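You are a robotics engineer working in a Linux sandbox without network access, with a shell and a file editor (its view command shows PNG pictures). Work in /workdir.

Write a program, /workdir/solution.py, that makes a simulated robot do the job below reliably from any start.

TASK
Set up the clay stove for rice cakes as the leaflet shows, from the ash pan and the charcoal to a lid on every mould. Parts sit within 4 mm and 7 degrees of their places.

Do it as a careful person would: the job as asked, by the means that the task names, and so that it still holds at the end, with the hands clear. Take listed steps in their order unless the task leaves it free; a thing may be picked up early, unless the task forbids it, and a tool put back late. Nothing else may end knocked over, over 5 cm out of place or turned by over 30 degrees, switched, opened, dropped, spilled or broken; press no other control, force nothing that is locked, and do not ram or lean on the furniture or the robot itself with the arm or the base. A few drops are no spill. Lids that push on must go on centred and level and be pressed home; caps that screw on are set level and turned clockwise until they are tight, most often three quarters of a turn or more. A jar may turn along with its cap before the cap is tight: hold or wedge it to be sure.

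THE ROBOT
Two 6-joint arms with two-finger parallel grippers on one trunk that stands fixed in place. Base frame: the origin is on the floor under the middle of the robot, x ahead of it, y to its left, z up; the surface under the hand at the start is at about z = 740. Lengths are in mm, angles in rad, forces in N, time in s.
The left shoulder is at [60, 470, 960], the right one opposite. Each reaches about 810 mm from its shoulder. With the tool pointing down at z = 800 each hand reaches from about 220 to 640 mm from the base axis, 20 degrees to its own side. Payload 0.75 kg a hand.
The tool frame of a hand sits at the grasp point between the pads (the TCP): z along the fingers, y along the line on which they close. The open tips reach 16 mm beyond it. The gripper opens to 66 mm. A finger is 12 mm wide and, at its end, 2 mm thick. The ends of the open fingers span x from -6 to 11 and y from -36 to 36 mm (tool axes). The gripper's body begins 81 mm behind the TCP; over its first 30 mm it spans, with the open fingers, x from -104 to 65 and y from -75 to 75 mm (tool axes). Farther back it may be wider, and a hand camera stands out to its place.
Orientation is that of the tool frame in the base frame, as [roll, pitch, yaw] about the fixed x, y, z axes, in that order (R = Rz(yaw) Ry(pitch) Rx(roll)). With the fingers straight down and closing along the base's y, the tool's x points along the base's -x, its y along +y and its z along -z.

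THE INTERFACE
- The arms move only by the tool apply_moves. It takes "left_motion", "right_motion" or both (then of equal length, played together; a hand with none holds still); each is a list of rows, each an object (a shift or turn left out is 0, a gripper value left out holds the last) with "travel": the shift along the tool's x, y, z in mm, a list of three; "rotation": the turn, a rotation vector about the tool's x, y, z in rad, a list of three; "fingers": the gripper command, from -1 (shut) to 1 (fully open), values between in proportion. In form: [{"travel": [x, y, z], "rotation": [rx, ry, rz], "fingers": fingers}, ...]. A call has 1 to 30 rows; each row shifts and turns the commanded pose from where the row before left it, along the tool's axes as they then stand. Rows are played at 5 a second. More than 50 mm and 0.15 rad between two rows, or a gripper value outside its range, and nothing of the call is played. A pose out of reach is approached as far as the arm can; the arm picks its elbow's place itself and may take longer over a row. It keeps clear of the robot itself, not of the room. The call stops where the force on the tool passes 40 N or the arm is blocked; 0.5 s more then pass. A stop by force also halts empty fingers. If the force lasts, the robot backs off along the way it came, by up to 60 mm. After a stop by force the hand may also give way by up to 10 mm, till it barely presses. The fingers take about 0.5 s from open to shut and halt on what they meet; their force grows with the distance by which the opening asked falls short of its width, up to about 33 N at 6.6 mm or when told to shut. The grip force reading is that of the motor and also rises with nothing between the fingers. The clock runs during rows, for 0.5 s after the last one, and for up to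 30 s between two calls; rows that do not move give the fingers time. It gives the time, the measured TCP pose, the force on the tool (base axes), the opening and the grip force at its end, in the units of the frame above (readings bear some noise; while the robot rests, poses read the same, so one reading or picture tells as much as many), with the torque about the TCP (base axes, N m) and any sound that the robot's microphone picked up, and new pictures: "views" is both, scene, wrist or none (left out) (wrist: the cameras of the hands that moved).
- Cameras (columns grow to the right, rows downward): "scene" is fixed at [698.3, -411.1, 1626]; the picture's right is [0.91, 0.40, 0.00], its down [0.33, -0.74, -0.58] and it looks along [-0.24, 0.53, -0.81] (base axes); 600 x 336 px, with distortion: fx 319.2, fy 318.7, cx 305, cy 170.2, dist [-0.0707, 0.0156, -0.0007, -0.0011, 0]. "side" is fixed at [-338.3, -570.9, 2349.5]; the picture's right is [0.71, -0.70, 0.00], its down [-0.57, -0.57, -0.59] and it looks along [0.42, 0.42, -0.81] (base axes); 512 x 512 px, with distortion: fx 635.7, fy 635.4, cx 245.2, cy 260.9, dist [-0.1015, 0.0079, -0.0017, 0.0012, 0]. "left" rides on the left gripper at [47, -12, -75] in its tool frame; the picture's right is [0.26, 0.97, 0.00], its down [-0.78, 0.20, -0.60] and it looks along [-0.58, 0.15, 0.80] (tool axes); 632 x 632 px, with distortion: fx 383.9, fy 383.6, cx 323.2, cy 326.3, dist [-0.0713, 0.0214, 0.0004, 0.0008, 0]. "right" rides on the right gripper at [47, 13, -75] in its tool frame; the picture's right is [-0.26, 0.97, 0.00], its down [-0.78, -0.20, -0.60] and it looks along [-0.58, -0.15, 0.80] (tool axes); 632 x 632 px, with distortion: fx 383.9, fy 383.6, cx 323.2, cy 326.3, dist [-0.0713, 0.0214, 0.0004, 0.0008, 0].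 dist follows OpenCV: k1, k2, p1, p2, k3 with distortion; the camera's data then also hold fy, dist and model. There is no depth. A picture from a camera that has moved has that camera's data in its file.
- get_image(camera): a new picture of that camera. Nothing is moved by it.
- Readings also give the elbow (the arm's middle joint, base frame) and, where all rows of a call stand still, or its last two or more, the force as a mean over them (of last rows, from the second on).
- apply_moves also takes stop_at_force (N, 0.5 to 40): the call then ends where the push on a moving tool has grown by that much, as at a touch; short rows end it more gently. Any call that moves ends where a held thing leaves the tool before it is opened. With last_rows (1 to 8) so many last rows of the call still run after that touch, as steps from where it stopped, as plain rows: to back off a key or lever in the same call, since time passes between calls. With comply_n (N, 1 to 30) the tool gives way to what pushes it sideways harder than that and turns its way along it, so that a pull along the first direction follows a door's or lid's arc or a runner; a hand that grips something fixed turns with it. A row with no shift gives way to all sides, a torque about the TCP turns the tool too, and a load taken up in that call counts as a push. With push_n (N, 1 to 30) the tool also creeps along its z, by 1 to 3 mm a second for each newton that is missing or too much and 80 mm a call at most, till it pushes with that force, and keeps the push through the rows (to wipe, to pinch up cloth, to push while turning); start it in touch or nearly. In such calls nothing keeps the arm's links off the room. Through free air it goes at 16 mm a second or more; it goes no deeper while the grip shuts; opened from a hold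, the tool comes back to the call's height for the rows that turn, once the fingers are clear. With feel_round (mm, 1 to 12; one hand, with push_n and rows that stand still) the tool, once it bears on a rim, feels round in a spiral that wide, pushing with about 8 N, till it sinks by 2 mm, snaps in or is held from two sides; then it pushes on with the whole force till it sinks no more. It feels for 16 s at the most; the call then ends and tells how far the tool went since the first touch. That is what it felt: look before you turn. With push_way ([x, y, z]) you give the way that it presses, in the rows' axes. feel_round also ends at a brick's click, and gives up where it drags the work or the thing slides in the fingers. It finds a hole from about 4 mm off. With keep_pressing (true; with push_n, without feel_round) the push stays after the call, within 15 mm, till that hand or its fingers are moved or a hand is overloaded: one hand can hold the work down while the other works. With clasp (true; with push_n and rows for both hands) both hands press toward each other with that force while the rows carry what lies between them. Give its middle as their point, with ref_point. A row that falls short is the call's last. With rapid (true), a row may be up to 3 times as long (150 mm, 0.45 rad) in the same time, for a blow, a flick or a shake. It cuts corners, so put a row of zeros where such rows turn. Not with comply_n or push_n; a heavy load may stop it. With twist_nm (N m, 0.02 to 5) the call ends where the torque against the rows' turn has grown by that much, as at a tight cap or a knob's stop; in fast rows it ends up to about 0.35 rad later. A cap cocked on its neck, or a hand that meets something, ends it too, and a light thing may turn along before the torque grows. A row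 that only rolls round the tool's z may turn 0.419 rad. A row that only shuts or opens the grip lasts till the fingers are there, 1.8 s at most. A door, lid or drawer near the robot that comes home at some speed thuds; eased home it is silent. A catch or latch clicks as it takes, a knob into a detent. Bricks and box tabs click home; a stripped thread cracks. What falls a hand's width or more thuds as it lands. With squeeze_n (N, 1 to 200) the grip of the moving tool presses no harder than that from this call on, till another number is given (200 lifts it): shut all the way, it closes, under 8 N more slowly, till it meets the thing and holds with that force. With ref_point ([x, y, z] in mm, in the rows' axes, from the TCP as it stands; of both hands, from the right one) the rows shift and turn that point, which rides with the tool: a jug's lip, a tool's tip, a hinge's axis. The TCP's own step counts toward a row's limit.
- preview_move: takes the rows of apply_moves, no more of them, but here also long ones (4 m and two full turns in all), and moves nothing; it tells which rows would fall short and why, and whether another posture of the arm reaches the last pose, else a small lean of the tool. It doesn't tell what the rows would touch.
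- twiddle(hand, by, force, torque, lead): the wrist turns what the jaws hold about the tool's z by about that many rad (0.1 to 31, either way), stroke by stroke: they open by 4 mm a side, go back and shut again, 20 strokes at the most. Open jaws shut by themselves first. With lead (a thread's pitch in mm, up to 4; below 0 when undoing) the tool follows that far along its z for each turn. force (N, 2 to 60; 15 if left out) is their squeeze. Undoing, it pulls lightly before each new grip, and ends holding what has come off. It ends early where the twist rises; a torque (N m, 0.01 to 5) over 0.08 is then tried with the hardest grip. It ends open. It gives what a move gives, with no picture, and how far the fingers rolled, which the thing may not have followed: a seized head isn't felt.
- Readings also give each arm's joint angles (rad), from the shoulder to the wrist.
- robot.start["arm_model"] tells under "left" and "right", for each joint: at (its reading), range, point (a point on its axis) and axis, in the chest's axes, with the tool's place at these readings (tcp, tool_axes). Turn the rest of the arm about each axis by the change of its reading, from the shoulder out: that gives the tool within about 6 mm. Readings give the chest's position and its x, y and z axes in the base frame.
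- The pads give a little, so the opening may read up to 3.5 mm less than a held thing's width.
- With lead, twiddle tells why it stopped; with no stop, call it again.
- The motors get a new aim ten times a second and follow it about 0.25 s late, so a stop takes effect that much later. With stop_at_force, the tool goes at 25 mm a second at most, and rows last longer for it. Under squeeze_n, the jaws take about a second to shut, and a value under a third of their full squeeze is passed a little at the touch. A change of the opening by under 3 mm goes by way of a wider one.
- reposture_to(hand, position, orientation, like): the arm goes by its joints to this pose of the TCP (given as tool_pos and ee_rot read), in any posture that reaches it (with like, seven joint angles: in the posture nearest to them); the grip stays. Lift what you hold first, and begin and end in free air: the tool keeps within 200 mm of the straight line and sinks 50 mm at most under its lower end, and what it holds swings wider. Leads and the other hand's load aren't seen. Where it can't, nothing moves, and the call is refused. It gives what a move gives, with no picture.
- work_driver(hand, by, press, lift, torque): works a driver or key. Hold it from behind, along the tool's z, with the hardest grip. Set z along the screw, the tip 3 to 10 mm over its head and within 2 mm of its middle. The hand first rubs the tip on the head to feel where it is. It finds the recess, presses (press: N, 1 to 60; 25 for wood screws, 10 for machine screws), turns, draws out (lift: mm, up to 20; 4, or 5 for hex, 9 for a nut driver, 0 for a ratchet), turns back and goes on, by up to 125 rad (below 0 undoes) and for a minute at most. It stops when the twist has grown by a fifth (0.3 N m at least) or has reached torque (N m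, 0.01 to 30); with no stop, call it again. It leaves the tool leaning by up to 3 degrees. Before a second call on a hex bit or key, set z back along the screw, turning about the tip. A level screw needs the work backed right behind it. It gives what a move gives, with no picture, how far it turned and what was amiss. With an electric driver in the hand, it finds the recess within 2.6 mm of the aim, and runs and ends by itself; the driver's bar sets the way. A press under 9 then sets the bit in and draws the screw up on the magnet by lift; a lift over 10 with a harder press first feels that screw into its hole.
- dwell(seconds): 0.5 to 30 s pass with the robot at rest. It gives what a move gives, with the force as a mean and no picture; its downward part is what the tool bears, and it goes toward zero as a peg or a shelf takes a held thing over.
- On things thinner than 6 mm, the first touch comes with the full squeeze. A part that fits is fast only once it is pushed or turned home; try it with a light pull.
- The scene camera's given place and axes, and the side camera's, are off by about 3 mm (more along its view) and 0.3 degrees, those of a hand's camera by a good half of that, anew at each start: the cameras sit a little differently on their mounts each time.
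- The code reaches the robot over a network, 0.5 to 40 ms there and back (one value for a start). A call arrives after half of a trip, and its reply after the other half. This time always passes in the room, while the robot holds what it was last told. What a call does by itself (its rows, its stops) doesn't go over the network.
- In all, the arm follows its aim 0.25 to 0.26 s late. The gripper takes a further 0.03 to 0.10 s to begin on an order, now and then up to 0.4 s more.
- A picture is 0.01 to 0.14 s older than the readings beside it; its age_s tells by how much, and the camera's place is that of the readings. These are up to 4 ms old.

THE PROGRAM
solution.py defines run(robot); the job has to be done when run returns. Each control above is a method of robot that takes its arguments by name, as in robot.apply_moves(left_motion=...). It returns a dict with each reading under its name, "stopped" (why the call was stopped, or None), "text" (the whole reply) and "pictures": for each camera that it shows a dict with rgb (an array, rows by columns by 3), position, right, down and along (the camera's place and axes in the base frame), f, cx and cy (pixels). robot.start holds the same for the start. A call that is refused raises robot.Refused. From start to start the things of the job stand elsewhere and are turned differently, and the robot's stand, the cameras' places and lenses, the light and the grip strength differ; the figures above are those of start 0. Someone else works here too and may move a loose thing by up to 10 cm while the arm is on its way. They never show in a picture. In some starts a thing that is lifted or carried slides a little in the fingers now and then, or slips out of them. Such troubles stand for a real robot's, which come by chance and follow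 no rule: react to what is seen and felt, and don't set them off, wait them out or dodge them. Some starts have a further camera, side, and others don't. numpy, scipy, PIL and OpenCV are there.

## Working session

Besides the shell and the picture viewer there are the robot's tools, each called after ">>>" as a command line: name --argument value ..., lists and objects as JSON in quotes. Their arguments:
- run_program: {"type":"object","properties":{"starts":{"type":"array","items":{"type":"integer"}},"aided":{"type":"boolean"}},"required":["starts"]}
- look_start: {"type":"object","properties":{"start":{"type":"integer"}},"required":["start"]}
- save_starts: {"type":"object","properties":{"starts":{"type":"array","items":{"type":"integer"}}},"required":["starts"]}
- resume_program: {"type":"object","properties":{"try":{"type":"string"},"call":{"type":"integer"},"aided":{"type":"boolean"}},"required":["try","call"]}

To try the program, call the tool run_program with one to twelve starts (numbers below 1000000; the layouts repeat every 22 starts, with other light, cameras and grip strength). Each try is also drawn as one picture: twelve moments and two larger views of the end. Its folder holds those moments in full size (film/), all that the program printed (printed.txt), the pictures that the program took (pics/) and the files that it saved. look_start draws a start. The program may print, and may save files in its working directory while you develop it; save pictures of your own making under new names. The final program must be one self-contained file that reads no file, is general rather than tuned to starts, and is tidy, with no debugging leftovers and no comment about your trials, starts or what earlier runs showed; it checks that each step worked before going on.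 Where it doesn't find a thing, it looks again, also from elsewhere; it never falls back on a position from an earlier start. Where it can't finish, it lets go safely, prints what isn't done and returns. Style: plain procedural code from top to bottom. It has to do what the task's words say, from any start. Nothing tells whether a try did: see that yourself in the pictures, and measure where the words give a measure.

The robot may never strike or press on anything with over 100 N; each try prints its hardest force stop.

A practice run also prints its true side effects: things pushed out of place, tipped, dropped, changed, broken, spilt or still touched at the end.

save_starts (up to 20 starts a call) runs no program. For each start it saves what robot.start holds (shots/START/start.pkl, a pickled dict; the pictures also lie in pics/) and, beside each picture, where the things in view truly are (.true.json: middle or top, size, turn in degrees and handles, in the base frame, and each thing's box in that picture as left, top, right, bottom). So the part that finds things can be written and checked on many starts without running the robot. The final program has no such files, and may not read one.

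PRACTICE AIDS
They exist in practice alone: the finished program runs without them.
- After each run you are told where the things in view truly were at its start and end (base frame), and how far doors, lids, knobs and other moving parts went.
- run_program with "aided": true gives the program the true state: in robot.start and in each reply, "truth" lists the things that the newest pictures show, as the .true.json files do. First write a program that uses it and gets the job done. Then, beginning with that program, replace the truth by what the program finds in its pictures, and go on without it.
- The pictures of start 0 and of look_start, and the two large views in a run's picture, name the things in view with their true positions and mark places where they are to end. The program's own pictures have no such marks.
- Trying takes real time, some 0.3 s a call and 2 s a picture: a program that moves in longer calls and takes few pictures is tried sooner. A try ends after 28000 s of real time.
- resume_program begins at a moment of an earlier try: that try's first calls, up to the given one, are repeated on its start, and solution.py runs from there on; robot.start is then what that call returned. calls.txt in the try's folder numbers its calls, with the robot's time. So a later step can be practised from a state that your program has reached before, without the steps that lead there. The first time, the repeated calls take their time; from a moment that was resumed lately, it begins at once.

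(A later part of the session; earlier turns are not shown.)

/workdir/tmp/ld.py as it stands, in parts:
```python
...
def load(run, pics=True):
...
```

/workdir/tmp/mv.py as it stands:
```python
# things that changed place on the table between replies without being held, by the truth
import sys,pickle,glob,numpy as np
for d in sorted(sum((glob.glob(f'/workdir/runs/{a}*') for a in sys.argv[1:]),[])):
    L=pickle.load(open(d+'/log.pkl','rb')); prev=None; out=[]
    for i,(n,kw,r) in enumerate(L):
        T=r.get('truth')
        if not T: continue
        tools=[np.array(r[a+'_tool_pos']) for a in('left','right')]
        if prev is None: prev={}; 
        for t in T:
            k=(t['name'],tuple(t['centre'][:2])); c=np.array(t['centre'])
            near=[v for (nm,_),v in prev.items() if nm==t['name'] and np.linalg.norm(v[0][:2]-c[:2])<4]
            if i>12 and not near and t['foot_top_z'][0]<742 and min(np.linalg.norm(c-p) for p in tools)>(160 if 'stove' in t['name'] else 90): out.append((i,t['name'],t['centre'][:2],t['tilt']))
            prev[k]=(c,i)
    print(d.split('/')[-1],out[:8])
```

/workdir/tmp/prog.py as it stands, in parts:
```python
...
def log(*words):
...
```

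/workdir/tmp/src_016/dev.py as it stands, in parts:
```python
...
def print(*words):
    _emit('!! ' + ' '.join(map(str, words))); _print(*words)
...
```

```bash
cd /workdir && head -c 6000 runs/017_start42/dev.txt; ls runs/017_start42 | head -20
```

```text
13 door 3.141592653589793 0.57
13 turn wanted [ 82. -75.] now inf door -176
22 drag -28.0 turned -24.2 shift [-6. 37.] planned [-3. 36.] from home [-8. 38.] goal [-2. 39.]
22 turn wanted [ 79. -45.] now inf door 159
31 drag -25.0 turned -22.6 shift [36.  1.] planned [33. -2.] from home [28. 39.] goal [-2. 39.]
31 turn wanted [ 84. -20.] now 122.0 door 137
36 !! the fingers missed the stove's rim
40 turn wanted [75. 75.] now 124.0 door 137
49 drag 28.0 turned 22.7 shift [-43.   6.] planned [-36.  -1.] from home [-15.  45.] goal [-2. 39.]
49 turn wanted [83. 70.] now inf door 160
58 drag 38.0 turned 31.1 shift [ 34. -38.] planned [ 34. -35.] from home [20.  7.] goal [-2. 39.]
58 turn wanted [71. 25.] now inf door -169
68 drag 28.0 turned 22.7 shift [-37.  26.] planned [-30.  21.] from home [-18.  33.] goal [-2. 39.]
68 turn wanted [90. 15.] now inf door -147
77 drag 18.0 turned 14.4 shift [ 15. -20.] planned [ 20. -13.] from home [-2. 13.] goal [-2. 39.]
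77 turn wanted [61.  0.] now 76.0 door -132
87 drag 0.0 turned 0.0 shift [-2.  5.] planned [ 1. 29.] from home [-4. 18.] goal [-2. 39.]
87 turn wanted [59.  0.] now 74.0 door -132
96 drag 0.0 turned 0.0 shift [-0. -0.] planned [ 3. 24.] from home [-4. 18.] goal [-2. 39.]
96 turn wanted [59.  0.] now 74.0 door -132
105 drag 0.0 turned -0.0 shift [-0. -0.] planned [ 3. 24.] from home [-4. 18.] goal [-2. 39.]
105 turn wanted [59.  0.] now 74.0 door -132
114 drag 0.0 turned 0.0 shift [ 0. -0.] planned [ 3. 24.] from home [-4. 18.] goal [-2. 39.]
114 turn wanted [59.  0.] now 74.0 door -132
125 drag 0.0 turned -0.1 shift [-0. -0.] planned [ 3. 24.] from home [-4. 18.] goal [-2. 39.]
125 turn wanted [59.  0.] now 74.0 door -132
136 drag 0.0 turned 0.2 shift [-0.  1.] planned [ 3. 25.] from home [-5. 19.] goal [-2. 39.]
137 take L t2 [st93] mould [275 119 740] S1.00 clock 261
145   hold L t1 [-0.   0.1 -1.1 -0.2 -1.5  0.1] S0.96 op 56.9 []
146   hold L t1 [-0.1  0.1 -1.1  0.3 -1.3  0.1] S1.00 op 56.9 []
152 take R t0 [st98] lid [366   8 740] S1.00 clock 286
157   hold R t0 [ 0.5 -0.1 -0.6 -0.2  0.  -0.1] S1.00 op 16.3 [st92]
163 take L t2 [] pan [258 435 740] S0.98 clock 306
173   hold L t0 [ 0.   0.4 -1.1  0.5  0.2  0. ] S0.89 op 2.0 []
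174   hold L t1 [ 0.   0.4 -1.1  0.5  0.2  0. ] UNSEEN op 2.0 []
178 turn wanted [36.  0.] now 51.0 door -132
190 drag 0.0 turned 0.2 shift [-0.  1.] planned [ 4. 25.] from home [-5. 19.] goal [-2. 39.]
190 turn wanted [36.  0.] now 51.0 door -132
200 drag 0.0 turned 0.0 shift [-0. -0.] planned [ 4. 23.] from home [-5. 19.] goal [-2. 39.]
200 turn wanted [36.  0.] now 51.0 door -132
212 drag 0.0 turned -0.1 shift [-0.  0.] planned [ 4. 23.] from home [-5. 19.] goal [-2. 39.]
212 turn wanted [36.  0.] now 51.0 door -132
224 drag 0.0 turned 0.1 shift [-0.  1.] planned [ 4. 23.] from home [-6. 20.] goal [-2. 39.]
224 turn wanted [36.  0.] now 51.0 door -132
235 drag 0.0 turned -0.0 shift [0. 0.] planned [ 5. 23.] from home [-5. 20.] goal [-2. 39.]
235 turn wanted [36.  0.] now 51.0 door -132
246 drag 0.0 turned 0.0 shift [0. 0.] planned [ 5. 23.] from home [-5. 20.] goal [-2. 39.]
246 turn wanted [36.  0.] now 51.0 door -132
258 drag 0.0 turned 0.0 shift [-0.  0.] planned [ 5. 23.] from home [-6. 20.] goal [-2. 39.]
258 turn wanted [36.  0.] now 51.0 door -132
270 drag 0.0 turned 0.0 shift [-0.  0.] planned [ 5. 23.] from home [-6. 20.] goal [-2. 39.]
270 turn wanted [36.  0.] now 51.0 door -132
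281 drag 0.0 turned 0.1 shift [-0.  0.] planned [ 5. 23.] from home [-6. 20.] goal [-2. 39.]
281 turn wanted [36.  0.] now 51.0 door -132
292 drag 0.0 turned -0.0 shift [-0.  0.] planned [ 5. 22.] from home [-6. 20.] goal [-2. 39.]
293 rehearse L t25 [st91]
294 !! the left arm was stopped: out of reach
297 turn wanted [37.  0.] now 52.0 door -132
308 drag 0.0 turned -0.1 shift [-0.  0.] planned [ 5. 22.] from home [-6. 20.] goal [-2. 39.]
308 turn wanted [37.  0.] now 52.0 door -132
321 drag 0.0 turned 0.0 shift [0. 0.] planned [ 5. 22.] from home [-6. 20.] goal [-2. 39.]
321 turn wanted [37.  0.] now 52.0 door -132
332 drag 0.0 turned -0.1 shift [ 0. -0.] planned [ 5. 22.] from home [-6. 20.] goal [-2. 39.]
332 turn wanted [37.  0.] now 52.0 door -132
341 drag 0.0 turned 0.0 shift [-0.  0.] planned [ 5. 22.] from home [-6. 20.] goal [-2. 39.]
341 turn wanted [37.  0.] now 52.0 door -132
350 drag 0.0 turned 0.1 shift [-0.  0.] planned [ 5. 22.] from home [-6. 21.] goal [-2. 39.]
350 turn wanted [37.  0.] now 52.0 door -132
359 drag 0.0 turned -0.0 shift [-0. -0.] planned [ 5. 22.] from home [-6. 21.] goal [-2. 39.]
359 turn wanted [37.  0.] now 52.0 door -132
369 drag 0.0 turned -0.0 shift [-0.  0.] planned [ 5. 22.] from home [-6. 21.] goal [-2. 39.]
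369 turn wanted [37.  0.] now 52.0 door -132
378 drag 0.0 turned -0.0 shift [-0.  0.] planned [ 5. 22.] from home [-6. 21.] goal [-2. 39.]
378 turn wanted [37.  0.] now 52.0 door -132
389 drag 0.0 turned -0.0 shift [ 0. -0.] planned [ 5. 22.] from home [-6. 21.] goal [-2. 39.]
389 turn wanted [37.  0.] now 52.0 door -132
400 drag 0.0 turned 0.0 shift [-0.  0.] planned [ 5. 22.] from home [-6. 21.] goal [-2. 39.]
401 rehearse L t20 [st91]
402 take L t22 [st91] pan [343  81 740] S0.92 clock 680
412   hold L t22 [ 0.9 -2.4 -0.4 -0.9 -0.3 -0.6] S1.00 op 13.4 [st95]
413   hold L t21 [ 0.4 -2.3 -0.3 -0.8 -0.  -0.2] S1.00 op 13.4 [st79]
415   hold L t21 [ 0.2 -2.2 -0.4 -0.8  0.2 -0.1] S0.92 op 13.4 [st100]
416   nose [126.3   0.2  -5.5]
417   hold L t21 [ 0.  -2.1 -0.6 -0.8  0.4 -0. ] S0.96 op 13.4 [st100]
417   nose [123.    1.8  -2.8]
418   hold L t21 [ 0.  -2.1 -0.6 -0.8  0.3  0. ] S0.96 op 13.4 [st100]
418   nose [118.5   1.9  -3.7]
419   in [0 0 0 0] [111.    6.9  11.8] [-10.5, 17.1, 2.0]
421   hold L t20 [-0.9 -3.4 -4.3 -4.9  1.2  0.8] S0.88 op 13.4 [st100]
422   nose [132.7   8.3  11.4]
423   hold L t25 [-1.  -3.2 -4.3 -4.8  1.5  0.8] S0.92 op 13.4 [st97]
423   nose [119.1   0.7  -3. ]
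424   hold L t24 [-1.  -3.3 -4.2 -4.8  1.4  0.8] S1.00 op 13.4 [st100]
424   nose [124.2   7.calls.txt
dev.txt
film
film.png
log.pkl
pics
printed.txt
solution.py
states.pkl
```

```bash
cd /workdir && cat runs/017_start33/dev.txt | cut -c1-220; cat tmp/rp.py | head -60; cat tmp/st.py; cat tmp/res.py
```

```text
13 door 3.141592653589793 0.75
13 turn wanted [ 89. -85.] now inf door -175
22 drag -31.0 turned -33.5 shift [-26.  34.] planned [-23.  33.] from home [-26.  35.] goal [-0.  1.]
22 turn wanted [ 81. -45.] now inf door 151
31 drag -25.0 turned -25.4 shift [38. -4.] planned [32. -7.] from home [12. 31.] goal [-0.  1.]
31 turn wanted [88.  0.] now 103.0 door 126
32 rehearse L t26 [st55]
33 take L t28 [] pan [273 448 740] S1.00 clock 88
37   hold L t28 [-0.2 -0.8  1.9  0.1 -0.4  0.2] S1.00 op 13.3 []
39   hold L t26 [ 0.1 -1.1  1.8 -0.2 -0.2  0.1] S1.00 op 13.3 []
41   hold L t26 [ 0.8 -1.   1.7 -0.2 -0.4 -0.5] S0.83 op 13.3 []
42   nose [126.1   1.8  -3.5]
43   hold L t26 [ 0.8 -1.2  1.8 -0.3 -0.5 -0.5] S0.79 op 13.3 [st80]
43   nose [122.7   1.7  -3. ]
44   hold L t26 [ 2.3 -1.   1.7 -0.3 -0.7 -1.7] S0.83 op 13.3 [st84]
44   nose [116.9   2.9   0.3]
45   nose [124.5   2.7  -0.5]
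46   hold L t26 [ 2.4 -1.1  1.5 -0.4 -0.8 -1.8] S0.75 op 13.3 [st77]
46   nose [123.7   0.   -2.2]
47   hold L t27 [ 2.5 -1.2  1.4 -0.6 -0.6 -1.9] S0.75 op 13.3 [st83]
47   nose [117.8   3.4  -3.5]
48   in [0 0 0 0] [106.4  -1.6   2.4] [-10.3, 6.0, 4.4]
49   in [0 0 0 0] [97.1 -8.3  0.2] [-17.4, 9.8, 6.3]
50   home [  7.   -9.1 -10.7] [-18.9, 18.5, 12.4]
54 turn wanted [70.  0.] now 85.0 door 115
55 take L t0 [] plate [504 476 740] S0.91 clock 129
60   hold L t1 [ 0.7  1.  -0.4  0.2 -0.4  1.7] S0.95 op 19.3 []
61   hold L t1 [ 0.8  1.  -0.4  0.3 -0.4  1.8] S0.98 op 19.3 []
66 take L t16 [st92] pan [447 284 740] S0.95 clock 146
70   hold L t15 [ 0.1  0.8 -3.9 -4.8  2.6 -0.5] S0.72 op 13.8 [st94]
71 !! the left arm was stopped: stopped in row 5 (left hand): the held thing left the tool; the commanded pose is now the measured one
77   sits pan [ 38.2 -85.8  -4.1] astray 101.0 lean 4.8 turn 46.0 L t1 [st92 pa100] S1.00
78 take L t8 [st93 pa95] pan [434 285 744] S0.96 clock 166
83   hold L t9 [  2.2  -6.4 -18.3 -15.7  -0.8  -1.3] S0.67 op 13.2 [st97]
87 turn wanted [ 48. -20.] now 70.0 door 116
97 drag -23.0 turned -16.9 shift [-31.  14.] planned [-26.  15.] from home [37.  1.] goal [-0.  1.]
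97 turn wanted [52.  0.] now 67.0 door 99
98 take L t0 [] plate [445 562 740] S0.88 clock 204
102   hold L t0 [0.5 0.6 0.7 0.  0.1 1. ] S0.98 op 19.3 []
107 rehearse L t26 [st70]
108 take L t28 [st86] pan [446 353 740] S0.90 clock 221
112   hold L t28 [-3.5  0.9 14.9  9.5  1.8  2.8] S0.75 op 13.0 []
113   hold L t17 [-6.2  0.7 36.8 27.3  4.3  5.3] S0.64 op 13.1 [st79]
115   hold L t5 [-2.1 -0.3 31.9 26.7  1.   3.1] S0.63 op 13.5 [st100]
116   nose [125.3   3.   -2.2]
117   hold L t2 [ 1.1  0.1 31.9 27.1  0.8  0.7] S0.70 op 13.5 [st100]
117   nose [120.8   0.2   4.5]
118   hold L t2 [-0.1 -0.9 32.3 26.6  0.7  0.3] S0.61 op 13.5 []
118   nose [119.9   3.5  -2.5]
119   in [0 0 0 0] [105.6  -0.    1.3] [12.9, -1.4, -5.7]
120   in [0 0 0 0] [87.9 -2.2  3.8] [-9.8, 3.5, 0.3]
121   home [13.8 -1.4 -7.2] [-17.4, 22.1, 7.5]
124   sits pan [ -5.7 -12.9   0.2] astray 21.4 lean 1.1 turn -0.4 L t1 [pa71] S0.71
124   sits pan [ -5.7 -12.9   0.2] astray 21.4 lean 1.1 turn -0.4 L t1 [pa71] S0.71
125 take L t28 [st83] pan [502 244 748] UNSEEN clock 248
125 !! the pan is not where it was seen
133 turn wanted [45.  0.] now 60.0 door 98
134 rehearse L t26 [st63]
135 take L t28 [st83] pan [496 257 740] UNSEEN clock 278
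135 !! the pan is not where it was seen
139 turn wanted [60.  0.] now 75.0 door 98
140 rehearse L t26 [st64]
141 take L t28 [st83] pan [496 258 740] UNSEEN clock 290
141 !! the pan is not where it was seen
145 turn wanted [75.  0.] now 90.0 door 98
146 rehearse L t26 [st64]
147 take L t28 [st83] pan [496 258 740] UNSEEN clock 303
147 !! the pan is not where it was seen
151 turn wanted [90.  0.] now 105.0 door 98
152 rehearse L t26 [st70]
153 take L t28 [st82] pan [496 258 740] UNSEEN clock 315
153 !! the pan is not where it was seen
157 turn wanted [105.   0.] now 120.0 door 98
158 rehearse L t26 [st66]
159 take L t28 [st82] pan [497 258 740] UNSEEN clock 327
159 !! the pan is not where it was seen
164 !! Not done: 1 plate, 1 basket, 1 pan, 7 mould, 7 lid
# replays a run's log through its own solution.py (or the current sources with -n), drawing overlays for the given calls
import sys; sys.path.insert(0,'/workdir/tmp')
from ld import *
import traceback, types
np.set_printoptions(precision=2,suppress=True,linewidth=190)
class Done(BaseException): pass
def program(run=None):
    src=open(f'/workdir/runs/{run}/solution.py').read().split('# ---- development only')[0] if run else ''.join(open(f).read() for f in sorted(glob.glob('/workdir/src/p[0-9]*.py'))+['/workdir/src/devlog.py'])
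    path='/workdir/tmp/prog_r.py'; open(path,'w').write(src); P=types.ModuleType('P'); exec(compile(src,path,'exec'),P.__dict__); return P
def draw(P,job,view,zoom=2,gamma=.7):
    im=np.clip(view.rgb,0,255); im=(255*(im/255)**gamma); im[view.free==0]=im[view.free==0]*.85+[0,0,25]; im=cv2.resize(im.astype(np.uint8),None,fx=zoom,fy=zoom,interpolation=cv2.INTER_CUBIC)
    def pts(px,cols):
        for p,c in zip(np.clip(px,-1000,2000),cols): cv2.circle(im,(int((p[0]*zoom+(zoom-1)/2)*16),int((p[1]*zoom+(zoom-1)/2)*16)),26,c,-1,cv2.LINE_AA,4)
    a=view.arm
    for t in job.things+([a.held] if a.held else []):
        if t.seen is view: pts(P.project(view,P.carried(t.found.pose,t.found.edges[:,:3])),[(0,255,0) if o else (255,0,255) for o in t.found.on_edge])
        elif t is a.held: e=P.EDGES[t.kind]; pts(P.project(view,P.carried(P.inv(a.mount)@a.grasp,e[:,:3])),[(255,255,0)]*len(e))
        else:
            e,_=P.visible_edges(job,view,t,P.place(t))
            if len(e): pts(P.project(view,P.carried(P.inv(P.camera(a))@P.place(t),e[:,:3])),[(0,200,255)]*len(e))
    return im[::-1,::-1].copy()
class Replay:
    class Refused(Exception): pass
    def __init__(s,log,last): s.log=log; s.start=log[0][2]; s.i=0; s.last=last
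    def __getattr__(s,name):
        def call(**kw):
            s.i+=1
            if s.i>=len(s.log) or s.i>s.last: raise Done()
            if s.log[s.i][0]!=name: print('call',s.i,'differs',name,s.log[s.i][0]); raise Done()
            return s.log[s.i][2]
        return call
def unpickle(b):
    import io
    class U(pickle.Unpickler):
        def persistent_load(s,p): return None
    return U(io.BytesIO(b)).load()
def replay(run,hook=None,last=10**6,new=False,quiet=False,P=None):
    P=P or program(None if new else run); R=Replay(load(run),10**6); R.pic=0; look=P.look
    def hooked(job,arm,*a,**k):
        v=look(job,arm,*a,**k); R.job=job
        R.pic=R.i
        if hook: hook(P,R.pic,job,v)
        if R.pic>=last: raise Done()
        return v
    P.look=hooked
    P._emit=(lambda *w:None) if quiet else (lambda *w:print(R.i,*w))
    try:
        if R.start['clock']>1:
            job=unpickle(pickle.load(open(f'/workdir/runs/{run}/states.pkl','rb'))[0]); job.robot=R; P.note(job,R.start); P.set_up(job)
        else: P.run(R)
    except Done: pass
    except Exception: print(''.join(traceback.format_exc().splitlines(True)[-4:]))
    return P,R
if __name__=='__main__':
    want=[int(a) for a in sys.argv[2:] if a.isdigit()]; ims=[]; crop=[a for a in sys.argv if a.startswith('crop=')]
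    def hook(P,i,job,v):
        if i in want:
            im=draw(P,job,v)
            if crop: x,y,z=[2*int(a) for a in crop[0][5:].split(',')]; im=cv2.resize(im[y:y+z,x:x+z],(1264,1264),interpolation=cv2.INTER_CUBIC)
            cv2.putText(im,str(i),(20,60),0,2,(255,255,0),4); ims.append(im)
# loads a saved job state into the current sources
import sys; sys.path.insert(0,'/workdir/tmp')
from rp import *
P=program(); P._emit=print
def state(run,call=None):
    S=pickle.load(open(f'/workdir/runs/{run}/states.pkl','rb')); call=max(S) if call is None else call
    return unpickle(S[call])
globals().update({k:v for k,v in P.__dict__.items() if not k.startswith('__') and k not in('run','load')})
import sys,pickle
S=pickle.load(open(f'/workdir/runs/{sys.argv[1]}/states.pkl','rb')); print(sorted(S))
if len(sys.argv)>2: open('/workdir/tmp/resume.pkl','wb').write(S[int(sys.argv[2])])
```

```bash
cd /workdir && cat > tmp/calls.py <<'EOF'
import sys,pickle,numpy as np
np.set_printoptions(precision=1,suppress=True,linewidth=200)
L=pickle.load(open(f'/workdir/runs/{sys.argv[1]}/log.pkl','rb')); lo,hi=int(sys.argv[2]),int(sys.argv[3]); names=sys.argv[4:]
for i in range(lo,min(hi+1,len(L))):
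    n,kw,r=L[i]; h='left' if 'left_motion' in kw or kw.get('hand')=='left' else 'right'
    rows=kw.get(h+'_motion',[]); tr=np.sum([x.get('travel',[0,0,0]) for x in rows],0) if rows else ''
    s=f"{i} {n[:5]} {h[0]} n{len(rows)} tr{tr} pos{np.array(r[h+'_tool_pos'])} F{np.array(r[h+'_force'])} op{r[h+'_opening']} t{r['clock']:.0f} {r['stopped'] or ''}"
    for t in r.get('truth') or []:
        if any(k in t['name'] for k in names): s+=f" | {t['name'][:8]} {t.get('centre')} y{t.get('yaw')} t{t.get('tilt')}"
    print(s)
EOF
python tmp/calls.py 017_start42 31 37 stove; python tmp/calls.py 017_start42 77 97 stove; python - <<'EOF'
import pickle
L=pickle.load(open('/workdir/runs/017_start42/log.pkl','rb'))
for t in L[0][2]['truth']: print(t['name'],t.get('centre'),t.get('yaw'))
EOF
```

```text
31 apply l n10 tr[  29.7 -125.7 -133.4] pos[ 469.1  279.9 1055.7] F[ 0.9  0.3 -4.6] op66.1 t81  | clay sto [505.0, 268.0, 800.0] y-133.0 t0
32 apply l n9 tr[ -78.2 -104.5   90.6] pos[506.4 153.9 977.3] F[-16.5  11.7  -5.9] op66.1 t84  | clay sto [505.0, 268.0, 800.0] y-133.0 t0
33 apply l n5 tr[ -6.7   0.4 105.7] pos[511.4 152.  875.8] F[ 2.  -2.1  3.6] op36.1 t86  | clay sto [505.0, 268.0, 800.0] y-133.0 t0
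34 apply l n1 tr[ -2.5  -0.8 -32.9] pos[513.5 151.7 882.8] F[ 16.6 -11.5   0.4] op36.1 t87  | clay sto [505.0, 268.0, 800.0] y-133.0 t0
35 apply l n3 tr[ 2.4  2.1 43.9] pos[513.5 153.  864.5] F[ 2.4 -1.   4.1] op36.2 t88  | clay sto [505.0, 268.0, 800.0] y-133.0 t0
36 apply l n1 tr[0 0 0] pos[514.5 156.9 863.7] F[-7.3  6.6  5.7] op27.5 t89  | clay sto [505.0, 268.0, 800.0] y-133.0 t0
37 apply l n1 tr[0 0 0] pos[514.4 156.8 863.9] F[-6.2  4.7 -0.7] op35.4 t90  | clay sto [505.0, 268.0, 800.0] y-133.0 t0
77 apply l n9 tr[  49.8  101.4 -130.8] pos[ 434.5  249.5 1053. ] F[ 0.2 -1.2 -5.2] op66.2 t160  | clay sto [475.0, 236.0, 800.0] y-42.0 t0
78 apply l n9 tr[ -4.3 113.6  78.9] pos[472.8 358.1 980.2] F[ 9.8 -3.2  1.1] op66.2 t164  | clay sto [475.0, 236.0, 800.0] y-42.0 t0
79 apply l n4 tr[ -2.1  -0.2 107.8] pos[472.7 359.4 885.6] F[1.9 0.1 3.6] op36.1 t165  | clay sto [475.0, 236.0, 800.0] y-42.0 t0
80 apply l n1 tr[ -0.1  -3.3 -13. ] pos[471.5 358.1 884. ] F[ 7.4 -1.5 -1.2] op36.1 t166  | clay sto [475.0, 236.0, 800.0] y-42.0 t0
81 apply l n3 tr[ 1.7  0.9 28.3] pos[470.9 357.6 870.5] F[ 2.5 -0.5  3.8] op36.1 t167  | clay sto [475.0, 236.0, 800.0] y-42.0 t0
82 apply l n1 tr[0 0 0] pos[470.9 359.  869.7] F[2.3 1.2 8.3] op13.7 t168  | clay sto [475.0, 236.0, 800.0] y-42.0 t0
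83 apply l n5 tr[ -4.   31.1 -12.6] pos[469.3 364.3 869.6] F[ 13.9 -19.3  -3.3] op13.7 t170  | clay sto [474.0, 242.0, 800.0] y-42.0 t0
84 apply l n1 tr[0. 0. 0.] pos[469.3 364.3 869.6] F[ 12.9 -19.   -5.1] op13.6 t170  | clay sto [474.0, 242.0, 800.0] y-42.0 t0
85 apply l n1 tr[0 0 0] pos[469.4 364.2 869.8] F[-2.2  1.3 -1.2] op40.5 t172  | clay sto [474.0, 242.0, 800.0] y-42.0 t0
86 apply l n4 tr[ -5.9  -8.5 -57.8] pos[473.7 380.8 920.8] F[-0.5 -0.6 -4.6] op40.5 t173  | clay sto [474.0, 242.0, 800.0] y-42.0 t0
87 apply l n10 tr[  11.7 -141.3 -116.7] pos[ 441.5  247.8 1056.5] F[-9.3  5.5 -5.5] op66.1 t177  | clay sto [474.0, 242.0, 800.0] y-42.0 t0
88 apply l n9 tr[-11.6 129.9  79.2] pos[501.  359.4 978.8] F[ 2.8 -0.7  4. ] op66.1 t180  | clay sto [474.0, 242.0, 800.0] y-42.0 t0
89 apply l n4 tr[-2.5  1.1 92.9] pos[501.  361.1 887.2] F[ 2.  -1.   4.1] op36.2 t182  | clay sto [474.0, 242.0, 800.0] y-42.0 t0
90 apply l n3 tr[-0.8  0.1 16.5] pos[501.3 360.9 870.5] F[ 1.1 -0.6  4.6] op36.2 t183  | clay sto [474.0, 242.0, 800.0] y-42.0 t0
91 apply l n1 tr[0 0 0] pos[501.3 360.6 870.2] F[ 2.8 -2.   7.7] op13.3 t184  | clay sto [474.0, 242.0, 800.0] y-42.0 t0
92 apply l n4 tr[  0.3  24.5 -16. ] pos[501.1 360.8 870.2] F[ 10.3 -18.3  -5.5] op13.0 t185  | clay sto [474.0, 242.0, 800.0] y-42.0 t0
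93 apply l n1 tr[0. 0. 0.] pos[501.1 360.9 870.2] F[ 10.5 -19.2  -6.1] op13.0 t186  | clay sto [474.0, 242.0, 800.0] y-42.0 t0
94 apply l n1 tr[0 0 0] pos[501.4 360.9 870.2] F[1.2 0.1 0.6] op40.1 t187  | clay sto [474.0, 242.0, 800.0] y-42.0 t0
95 apply l n4 tr[ -4.5  -0.2 -54.1] pos[507.7 383.  919.6] F[ 0.6 -0.5 -5.6] op40.1 t189  | clay sto [474.0, 242.0, 800.0] y-42.0 t0
96 apply l n10 tr[  23.3 -152.9 -132. ] pos[ 440.3  250.  1054.1] F[ 1.3  0.8 -5.3] op65.8 t192  | clay sto [474.0, 242.0, 800.0] y-42.0 t0
97 apply l n9 tr[-16.2 128.5  91.8] pos[501.7 359.6 979.5] F[ 1.5 -0.8  4.3] op65.8 t195  | clay sto [474.0, 242.0, 800.0] y-42.0 t0
clay stove [474.0, 229.0, 800.0] -86.0
ash pan [259.0, 434.0, 756.0] -19.0
charcoal basket [279.0, 622.0, 768.0] 117.0
mould plate [489.0, 546.0, 745.0] -92.0
clay mould [263.0, 263.0, 751.0] -30.0
mould lid [479.0, -288.0, 757.0] -52.0
clay mould [284.0, -127.0, 751.0] 67.0
mould lid [453.0, 35.0, 757.0] -74.0
clay mould [485.0, -119.0, 751.0] 13.0
mould lid [262.0, -233.0, 757.0] -60.0
clay mould [277.0, 119.0, 751.0] -8.0
mould lid [369.0, 9.0, 757.0] -82.0
clay mould [632.0, -183.0, 751.0] -127.0
mould lid [388.0, -149.0, 757.0] 142.0
clay mould [560.0, 20.0, 751.0] 65.0
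mould lid [674.0, 77.0, 757.0] -103.0
```

```bash
cd /workdir && tail -c +6000 runs/017_start42/dev.txt | cut -c1-200 | grep -v "hold [LR]" ; python tmp/mv.py 017 2>/dev/null | tail -20
```

```text
.3   8.4]
425   nose [128.    5.8   5.5]
426   nose [122.4   0.9  -3.8]
427   nose [119.2   2.   -4.2]
428   in [0 0 0 0] [108.2   1.4   2.5] [-11.2, 14.8, 2.9]
429   in [0 0 0 0] [87.8 -2.7 -1.1] [5.8, -11.7, -6.1]
430   home [ 1.7 -0.7  0.5] [7.8, -14.2, -4.5]
433   sits pan [-2.2 -4.3  1.4] astray 12.2 lean 0.3 turn -1.5 L t26 [st85 pa86] S0.87
433   sits pan [-2.2 -4.3  1.4] astray 12.2 lean 0.3 turn -1.5 L t26 [st85 pa86] S0.87
434 take L t22 [st82 pa86] pan [416 184 749] S0.87 clock 720
441   home [ 1.3  1.4 -2.8] [0.5, -7.6, -5.1]
444   sits pan [-1.9 -1.7  1.8] astray 9.6 lean 0.2 turn -0.8 L t22 [st85 pa86] S0.87
445 take L t3 [] basket [279 621 740] S0.67 clock 738
466   down [ 0.   0.5 -0.6] tips 120.5
469   sits basket [-1.2 -0.6 -0.1] astray 1.3 lean 0.1 turn 0.0 L t1 [st95 ba97] S0.97
470 take L t1 [] plate [489 543 740] S0.94 clock 768
490   down [ 1.  -0.3  2.8] tips 500.0
494   down [-0.3 -0.2  0.8] tips 500.0
497   sits plate [0.8 0.2 0. ] astray 0.9 lean 0.2 turn 0.3 L t3 [st100 pl97] S0.97
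499 take L t3 [] mould [261 262 740] S1.00 clock 805
520   down [ 0.  -1.6  1.9] tips 2.0
524   down [ 0.1  0.1 -0. ] tips 2.0
527   sits mould [ 0.2 -0.1  0.2] astray 0.8 lean 0.1 turn 0.0 L t2 [st100 pl100 mo100] S1.00
528 take L t1 [st96 pa72] mould [259 139 740] S1.00 clock 839
545   down [-0.5 -1.1  1.3] tips 2.1
547   down [-2.4  0.1  0.2] tips 2.1
550   down [-1.1  0.4 -0. ] tips 2.1
553   sits mould [ 1.1 -0.6  0.6] astray 0.3 lean 0.4 turn 0.0 L t1 [st80 pl100 mo94 mo98] S0.98
554 take L t23 [] mould [ 280 -128  740] S1.00 clock 869
560 !! the fingers landed on the mould
564 take L t17 [] mould [ 280 -128  740] S1.00 clock 881
570 !! the fingers landed on the mould
574 take L t25 [] mould [ 280 -128  740] S1.00 clock 892
595   down [-1.2 -0.2  0.8] tips 0.7
599   down [-2.5  2.2  0.7] tips 0.7
603   down [-5.2  3.2  0.1] tips 0.7
606   sits mould [4.9 0.3 1.7] astray 4.3 lean 0.4 turn 0.0 L t23 [st85 pl74 mo92 mo100 mo97] S0.97
606   sits mould [4.9 0.3 1.7] astray 4.3 lean 0.4 turn 0.0 L t23 [st85 pl74 mo92 mo100 mo97] S0.97
607 take L t0 [pl100 mo87 mo100 mo100] mould [421 196 851] S1.00 clock 927
622   down [-0.9  0.4  1.7] tips 4.3
625   sits mould [ 0.9 -0.6  1. ] astray 1.1 lean 0.5 turn 0.0 L t1 [st97 pl100 mo86 mo100 mo98] S0.98
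626 take L t28 [] mould [557  18 740] S1.00 clock 950
632 !! the fingers landed on the mould
636 take L t28 [] mould [557  18 740] UNSEEN clock 960
636 !! the mould is not where it was seen
641 take R t16 [] mould [ 480 -121  740] S0.99 clock 974
652 take L t0 [pa88] mould [300 102 740] S1.00 clock 999
668   down [-0.1 -0.2  1.8] tips 0.2
671   sits mould [-0.5  1.   0.5] astray 1.8 lean 0.3 turn 0.0 L t2 [st97 pl100 mo86 mo100 mo98] S0.98
673 take R t16 [] mould [ 353 -270  740] S0.99 clock 1029
684 take L t1 [pa88] mould [301 100 740] S1.00 clock 1055
702   down [-0.4  0.7  0.8] tips 2.8
705   sits mould [-0.2 -0.1  0.4] astray 1.0 lean 0.6 turn 0.0 L t1 [st100 pl96 mo82 mo100 mo100] S1.00
707 take R t22 [] mould [ 627 -186  740] S1.00 clock 1090
719 take L t1 [pa86] mould [301 103 740] S1.00 clock 1115
737   down [-0.6 -0.1  0.7] tips 1.2
740   sits mould [-0.2 -0.1  0.2] astray 1.1 lean 0.8 turn 0.0 L t1 [st90 pl95 mo79 mo96 mo80 mo91 mo100] S1.00
741 take L t8 [] lid [450  33 740] S1.00 clock 1144
747 !! the fingers landed on the lid
751 take L t10 [] lid [450  33 740] S1.00 clock 1157
755 !! the fingers landed on the lid
760 take R t16 [st89 mo76 mo78] lid [450  34 740] S1.00 clock 1177
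770 !! no arm can bring a mould to its place
773 !! no arm can bring a mould to its place
776 !! no arm can bring a mould to its place
779 !! no arm can bring a mould to its place
781 !! no arm can bring a mould to its place
783 !! no arm can bring a mould to its place
785 !! no arm can bring a mould to its place
790 !! Not done: 1 mould, 7 lid
017_start23 []
017_start26 []
017_start29 [(119, 'mould plate', [566.0, 535.0], 0)]
017_start31 []
017_start32 []
017_start33 [(49, 'clay stove', [485.0, 191.0], 0), (50, 'clay stove', [530.0, 151.0], 0), (71, 'ash pan', [425.0, 280.0], 5), (121, 'clay stove', [504.0, 147.0], 0)]
017_start42 []
017_start43 []
```

```bash
cd /workdir && python tmp/calls.py 017_start42 554 572 "clay mould" | cut -c1-200; echo;  python tmp/calls.py 017_start42 626 636 "clay mould" | cut -c1-220; echo; python tmp/calls.py 017_start42 741 760 "lid" | cut -c1-220; cat tmp/t52.py
```

```text
554 apply l n17 tr[-184.1 -326.4  157.4] pos[ 293.  -106.6  841.5] F[-5.3 15.3  0.2] op66.2 t870  | clay mou [472.0, 246.0, 861.0] y107.0 t0 | clay mou [284.0, -127.0, 751.0] y67.0 t0 | clay mou [485.
555 apply l n3 tr[-2.  -3.1 41.4] pos[ 294.5 -122.2  801.8] F[-5.2 14.3  2.5] op66.2 t871  | clay mou [472.0, 246.0, 861.0] y107.0 t0 | clay mou [284.0, -127.0, 751.0] y67.0 t0 | clay mou [485.0, -119
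556 apply l n1 tr[ -9.2  -1.6 -14.5] pos[ 293.8 -124.8  801.2] F[  6.5 -14.9  -2.7] op66.2 t872  | clay mou [472.0, 246.0, 861.0] y107.0 t0 | clay mou [284.0, -127.0, 751.0] y67.0 t0 | clay mou [485.0
557 apply l n1 tr[-0.3 -1.8 -1.8] pos[ 290.5 -124.6  798.7] F[  7.1 -15.7  -3.7] op66.2 t872  | clay mou [472.0, 246.0, 861.0] y107.0 t0 | clay mou [284.0, -127.0, 751.0] y67.0 t0 | clay mou [485.0, -
558 apply l n1 tr[-0.6  0.1 -1.7] pos[ 290.4 -124.4  799.2] F[  7.7 -18.6  -3.9] op66.2 t873  | clay mou [472.0, 246.0, 861.0] y107.0 t0 | clay mou [284.0, -127.0, 751.0] y67.0 t0 | clay mou [485.0, -
559 apply l n1 tr[ 0.4  0.  -0.1] pos[ 290.1 -123.6  799.7] F[  7.6 -17.9  -3.4] op66.2 t874  | clay mou [472.0, 246.0, 861.0] y107.0 t0 | clay mou [284.0, -127.0, 751.0] y67.0 t0 | clay mou [485.0, -
560 apply l n3 tr[ 5.5  0.7 36.1] pos[ 295.5 -135.1  786.3] F[-5.3 15.3  2.7] op66.2 t875  | clay mou [472.0, 246.0, 861.0] y107.0 t0 | clay mou [284.0, -127.0, 751.0] y67.0 t0 | clay mou [485.0, -119
561 apply l n1 tr[0 0 0] pos[ 295.7 -135.6  786.5] F[-5.3 15.6  3.3] op66.2 t876  | clay mou [472.0, 246.0, 861.0] y107.0 t0 | clay mou [284.0, -127.0, 751.0] y67.0 t0 | clay mou [485.0, -119.0, 751.0
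562 apply l n4 tr[-21.5   0.  -71.5] pos[ 290.4 -125.8  836.8] F[  6.  -16.2  -4. ] op66.2 t877  | clay mou [472.0, 246.0, 861.0] y107.0 t0 | clay mou [284.0, -127.0, 751.0] y67.0 t0 | clay mou [485.0
563 apply r n1 tr[0 0 0] pos[ 313.2 -485.8 1036.8] F[ 0.8 -0.4  0.3] op65.9 t878  | clay mou [472.0, 246.0, 861.0] y107.0 t0 | clay mou [284.0, -127.0, 751.0] y67.0 t0 | clay mou [485.0, -119.0, 751.0
564 apply l n14 tr[  5.7 -25.3  -4. ] pos[ 287.3 -120.4  851.7] F[-7.6 19.7 -0.3] op66.2 t881  | clay mou [472.0, 246.0, 861.0] y107.0 t0 | clay mou [284.0, -127.0, 751.0] y67.0 t0 | clay mou [485.0, 
565 apply l n3 tr[ 4.5 -1.6 49.1] pos[ 294.4 -128.3  806.2] F[-0.4  1.3  2.6] op66.2 t882  | clay mou [472.0, 246.0, 861.0] y107.0 t0 | clay mou [284.0, -127.0, 751.0] y67.0 t0 | clay mou [485.0, -119
566 apply l n1 tr[ -6.3  -7.4 -17.3] pos[ 292.  -129.9  805.3] F[  5.7 -14.4  -1.4] op66.2 t883  | clay mou [472.0, 246.0, 861.0] y107.0 t0 | clay mou [284.0, -127.0, 751.0] y67.0 t0 | clay mou [485.0
567 apply l n1 tr[-2.3 -0.6 -4.2] pos[ 290.5 -129.3  801. ] F[  8.4 -23.7  -3. ] op66.2 t884  | clay mou [472.0, 246.0, 861.0] y107.0 t0 | clay mou [284.0, -127.0, 751.0] y67.0 t0 | clay mou [485.0, -
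568 apply l n1 tr[-1.4 -0.3 -3. ] pos[ 290.2 -130.1  804.4] F[  8.7 -22.   -3.4] op66.2 t885  | clay mou [472.0, 246.0, 861.0] y107.0 t0 | clay mou [284.0, -127.0, 751.0] y67.0 t0 | clay mou [485.0, -
569 apply l n1 tr[-0.1  2.4  0. ] pos[ 290.7 -129.2  804.8] F[  8.4 -23.5  -3.2] op66.2 t885  | clay mou [472.0, 246.0, 861.0] y107.0 t0 | clay mou [284.0, -127.0, 751.0] y67.0 t0 | clay mou [485.0, -
570 apply l n3 tr[ 0.1 -5.2 31.9] pos[ 297.4 -145.3  800. ] F[-1.8  6.8  1.4] op66.2 t886  | clay mou [472.0, 246.0, 861.0] y107.0 t0 | clay mou [284.0, -127.0, 751.0] y67.0 t0 | clay mou [485.0, -119
571 apply l n1 tr[0 0 0] pos[ 297.5 -145.7  800. ] F[ 1.3 -2.2  2.2] op66.2 t887  | clay mou [472.0, 246.0, 861.0] y107.0 t0 | clay mou [284.0, -127.0, 751.0] y67.0 t0 | clay mou [485.0, -119.0, 751.0
572 apply l n5 tr[-25.3  -0.6 -78.6] pos[ 293.4 -136.1  856. ] F[  7.8 -23.3  -0.6] op66.2 t889  | clay mou [472.0, 246.0, 861.0] y107.0 t0 | clay mou [284.0, -127.0, 751.0] y67.0 t0 | clay mou [485.0

626 apply l n15 tr[-135.1   31.9  169.7] pos[545.   39.3 833.8] F[-11.5  10.2   0.7] op66.1 t950  | clay mou [471.0, 246.0, 861.0] y107.0 t0 | clay mou [426.0, 196.0, 861.0] y59.0 t0 | clay mou [485.0, -119.0, 751.0] y13
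627 apply l n3 tr[ 1.6  6.3 41.9] pos[559.7  29.7 796.8] F[-13.4  10.3   2.4] op66.1 t951  | clay mou [471.0, 246.0, 861.0] y107.0 t0 | clay mou [426.0, 196.0, 861.0] y59.0 t0 | clay mou [485.0, -119.0, 751.0] y13.0 t0 |
628 apply l n1 tr[ 1.7 -0.5  1.8] pos[561.   28.8 796. ] F[-5.1  4.   3.7] op66.1 t952  | clay mou [471.0, 246.0, 861.0] y107.0 t0 | clay mou [426.0, 196.0, 861.0] y59.0 t0 | clay mou [485.0, -119.0, 751.0] y13.0 t0 | cl
629 apply l n1 tr[-12.9   0.6 -17.9] pos[559.1  29.9 792. ] F[ 14.  -12.6  -5. ] op66.1 t953  | clay mou [471.0, 246.0, 861.0] y107.0 t0 | clay mou [426.0, 196.0, 861.0] y59.0 t0 | clay mou [485.0, -119.0, 751.0] y13.0 t
630 apply l n1 tr[ 3.1 -0.3  0.9] pos[557.7  31.5 790. ] F[ 1.6 -2.1 -4.9] op66.1 t953  | clay mou [471.0, 246.0, 861.0] y107.0 t0 | clay mou [426.0, 196.0, 861.0] y59.0 t0 | clay mou [485.0, -119.0, 751.0] y13.0 t0 | cl
631 apply l n1 tr[ 2.2 -0.2  0.7] pos[556.5  32.6 787.3] F[ 16.1 -13.6  -3.7] op66.1 t954  | clay mou [471.0, 246.0, 861.0] y107.0 t0 | clay mou [426.0, 196.0, 861.0] y59.0 t0 | clay mou [485.0, -119.0, 751.0] y13.0 t0 |
632 apply l n3 tr[14.9 -6.4 38.1] pos[560.5  25.3 773.7] F[-14.1  13.4   4. ] op66.1 t955  | clay mou [471.0, 246.0, 861.0] y107.0 t0 | clay mou [426.0, 196.0, 861.0] y59.0 t0 | clay mou [485.0, -119.0, 751.0] y13.0 t0 |
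633 apply l n1 tr[0 0 0] pos[560.3  25.  773.4] F[-12.6  12.1   3.4] op66.1 t956  | clay mou [471.0, 246.0, 861.0] y107.0 t0 | clay mou [426.0, 196.0, 861.0] y59.0 t0 | clay mou [485.0, -119.0, 751.0] y13.0 t0 | clay mou
634 apply l n4 tr[-15.6  -0.  -66.1] pos[546.3  35.9 814.2] F[ 13.9 -12.   -4.7] op66.1 t957  | clay mou [471.0, 246.0, 861.0] y107.0 t0 | clay mou [426.0, 196.0, 861.0] y59.0 t0 | clay mou [485.0, -119.0, 751.0] y13.0 t
635 apply r n1 tr[0 0 0] pos[ 313.2 -485.8 1036.8] F[-0.3  0.3 -0.1] op65.9 t958  | clay mou [471.0, 246.0, 861.0] y107.0 t0 | clay mou [426.0, 196.0, 861.0] y59.0 t0 | clay mou [485.0, -119.0, 751.0] y13.0 t0 | clay mou
636 apply l n9 tr[10.4  7.5 -2.2] pos[542.8  45.9 833.9] F[-12.5  10.6  -0.1] op66.1 t960  | clay mou [471.0, 246.0, 861.0] y107.0 t0 | clay mou [426.0, 196.0, 861.0] y59.0 t0 | clay mou [485.0, -119.0, 751.0] y13.0 t0 |

741 apply l n15 tr[-216.5 -127.3  130.3] pos[456.1  38.2 851.4] F[-2.2  3.3  2.1] op66.0 t1144  | mould li [479.0, -288.0, 757.0] y-52.0 t0 | mould li [453.0, 35.0, 757.0] y-74.0 t0 | mould li [262.0, -233.0, 757.0] y-60
742 apply l n3 tr[-0.1  0.5 45.3] pos[461.1  33.1 807.9] F[ 2.3 -2.4  3.4] op44.0 t1145  | mould li [479.0, -288.0, 757.0] y-52.0 t0 | mould li [453.0, 35.0, 757.0] y-74.0 t0 | mould li [262.0, -233.0, 757.0] y-60.0 t0 |
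743 apply l n1 tr[ -6.5   1.4 -18. ] pos[459.4  34.9 803.4] F[ 12.9 -12.8  -3.3] op44.0 t1146  | mould li [479.0, -288.0, 757.0] y-52.0 t0 | mould li [453.0, 35.0, 757.0] y-74.0 t0 | mould li [262.0, -233.0, 757.0] y-60.
744 apply l n1 tr[ 1.1 -0.3  0.5] pos[458.9  35.5 801.7] F[ 12.9 -13.6  -2.7] op44.0 t1147  | mould li [479.0, -288.0, 757.0] y-52.0 t0 | mould li [453.0, 35.0, 757.0] y-74.0 t0 | mould li [262.0, -233.0, 757.0] y-60.0 t
745 apply l n1 tr[ 1.8 -0.4  0.8] pos[457.5  36.3 798.9] F[ 13.1 -14.5  -3.3] op44.0 t1147  | mould li [479.0, -288.0, 757.0] y-52.0 t0 | mould li [453.0, 35.0, 757.0] y-74.0 t0 | mould li [262.0, -233.0, 757.0] y-60.0 t
746 apply l n1 tr[ 7.9 -2.1  1.1] pos[453.   41.  797.8] F[ 13.  -13.4  -4.4] op44.0 t1148  | mould li [479.0, -288.0, 757.0] y-52.0 t0 | mould li [453.0, 35.0, 757.0] y-74.0 t0 | mould li [262.0, -233.0, 757.0] y-60.0 t
747 apply l n3 tr[-12.9   4.   29.5] pos[464.8  28.4 790.3] F[-10.9  11.4   2.1] op44.0 t1149  | mould li [479.0, -288.0, 757.0] y-52.0 t0 | mould li [453.0, 35.0, 757.0] y-74.0 t0 | mould li [262.0, -233.0, 757.0] y-60.
748 apply l n1 tr[0 0 0] pos[464.1  28.6 790.3] F[-4.9  4.3 -0.6] op52.2 t1151  | mould li [479.0, -288.0, 757.0] y-52.0 t0 | mould li [453.0, 35.0, 757.0] y-74.0 t0 | mould li [262.0, -233.0, 757.0] y-60.0 t0 | mould li
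749 apply l n4 tr[ -3.9  -0.3 -66. ] pos[459.9  33.1 833.9] F[ 11.8 -12.5  -3.4] op52.2 t1152  | mould li [479.0, -288.0, 757.0] y-52.0 t0 | mould li [453.0, 35.0, 757.0] y-74.0 t0 | mould li [262.0, -233.0, 757.0] y-60.
750 apply r n1 tr[0 0 0] pos[ 316.4 -486.  1037.4] F[ 1.3  0.4 -0.7] op66.3 t1153  | mould li [479.0, -288.0, 757.0] y-52.0 t0 | mould li [453.0, 35.0, 757.0] y-74.0 t0 | mould li [262.0, -233.0, 757.0] y-60.0 t0 | mould
751 apply l n11 tr[ 6.3 14.7 -4.3] pos[464.6  38.3 860.5] F[-12.2  11.2   0. ] op65.7 t1157  | mould li [479.0, -288.0, 757.0] y-52.0 t0 | mould li [453.0, 35.0, 757.0] y-74.0 t0 | mould li [262.0, -233.0, 757.0] y-60.0 
752 apply l n3 tr[  9.4 -13.7  62.5] pos[457.6  39.4 800.4] F[ 2.4 -2.3  3.9] op44.0 t1158  | mould li [479.0, -288.0, 757.0] y-52.0 t0 | mould li [453.0, 35.0, 757.0] y-74.0 t0 | mould li [262.0, -233.0, 757.0] y-60.0 t
753 apply l n1 tr[2.5 0.5 1.9] pos[457.2  40.5 796.1] F[-3.9  4.7  2. ] op44.0 t1159  | mould li [479.0, -288.0, 757.0] y-52.0 t0 | mould li [453.0, 35.0, 757.0] y-74.0 t0 | mould li [262.0, -233.0, 757.0] y-60.0 t0 | mo
754 apply l n1 tr[ -8.    2.1 -22.3] pos[455.   40.7 793.3] F[ 8.5 -9.1 -5. ] op44.0 t1160  | mould li [479.0, -288.0, 757.0] y-52.0 t0 | mould li [453.0, 35.0, 757.0] y-74.0 t0 | mould li [262.0, -233.0, 757.0] y-60.0 t
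755 apply l n3 tr[-2.8  5.8 30.4] pos[462.1  30.7 787.3] F[-11.3  12.    2.2] op44.0 t1161  | mould li [479.0, -288.0, 757.0] y-52.0 t0 | mould li [453.0, 35.0, 757.0] y-74.0 t0 | mould li [262.0, -233.0, 757.0] y-60.0 t
756 apply l n1 tr[0 0 0] pos[461.5  30.9 787.9] F[-5.4  4.4 -0.1] op52.2 t1162  | mould li [479.0, -288.0, 757.0] y-52.0 t0 | mould li [453.0, 35.0, 757.0] y-74.0 t0 | mould li [262.0, -233.0, 757.0] y-60.0 t0 | mould li
757 apply l n4 tr[ -1.5   1.2 -66.5] pos[459.1  37.7 829.6] F[ 9.1 -9.4 -4.6] op52.2 t1164  | mould li [479.0, -288.0, 757.0] y-52.0 t0 | mould li [453.0, 35.0, 757.0] y-74.0 t0 | mould li [262.0, -233.0, 757.0] y-60.0 t
758 apply r n1 tr[0 0 0] pos[ 316.3 -486.  1037.7] F[ 1.5  1.1 -1.2] op66.3 t1164  | mould li [479.0, -288.0, 757.0] y-52.0 t0 | mould li [453.0, 35.0, 757.0] y-74.0 t0 | mould li [262.0, -233.0, 757.0] y-60.0 t0 | mould
759 apply l n26 tr[ 523.8  330.6 -216.4] pos[ 312.7  611.8 1013.5] F[8.2 4.  1.1] op52.2 t1172  | mould li [479.0, -288.0, 757.0] y-52.0 t0 | mould li [453.0, 35.0, 757.0] y-74.0 t0 | mould li [262.0, -233.0, 757.0] y-60
760 apply r n23 tr[-286.4  434.4  264.3] pos[442.7  23.7 846.2] F[-11.2 -13.8  -0.8] op66.3 t1177  | mould li [479.0, -288.0, 757.0] y-52.0 t0 | mould li [453.0, 35.0, 757.0] y-74.0 t0 | mould li [262.0, -233.0, 757.0] y
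from st import *
import sys
run=sys.argv[1]; lo,hi=map(int,sys.argv[2:4])
def hook(P,i,job,v): pass
Pp=program(run); oplay=Pp.play; rec=[]
def play(job,arm,commands,**k):
    try: return oplay(job,arm,commands,**k)
    finally:
        i=job.robot.i
        if lo<=i<=hi and i<len(job.robot.log):
            r=job.reply; axes,elbow,wrist,t=Pp.links(arm.q); piv=np.array([np.zeros(3),np.zeros(3),elbow,wrist,wrist,wrist])
            F=np.array(r[arm.name+'_force']); T=np.array(r[arm.name+'_wrist_torque'])
            tau=[a@(np.cross((t[:3,3]-p)/1000,F)+T) for a,p in zip(axes,piv)]
            own,load=Pp.torques(arm,arm.q)
            print(i,arm.name[0],arm.held.kind if arm.held else '-','q',np.round(arm.q[1:3]/DEG,1),'cmd-q',np.round((commands[-1]-arm.q)/DEG,1),'tau',np.round(tau,1)[:5],'own',np.round(own[1:3],1),'load',np.round(load[1:3],1),'|F|',round(norm(F)), 'STOP' if r['stopped'] else '')
            rec.append(arm)
Pp.play=play
replay(run,None,hi+3,P=Pp,quiet=True)
print(np.round(rec[-1].lag/DEG,2))
```

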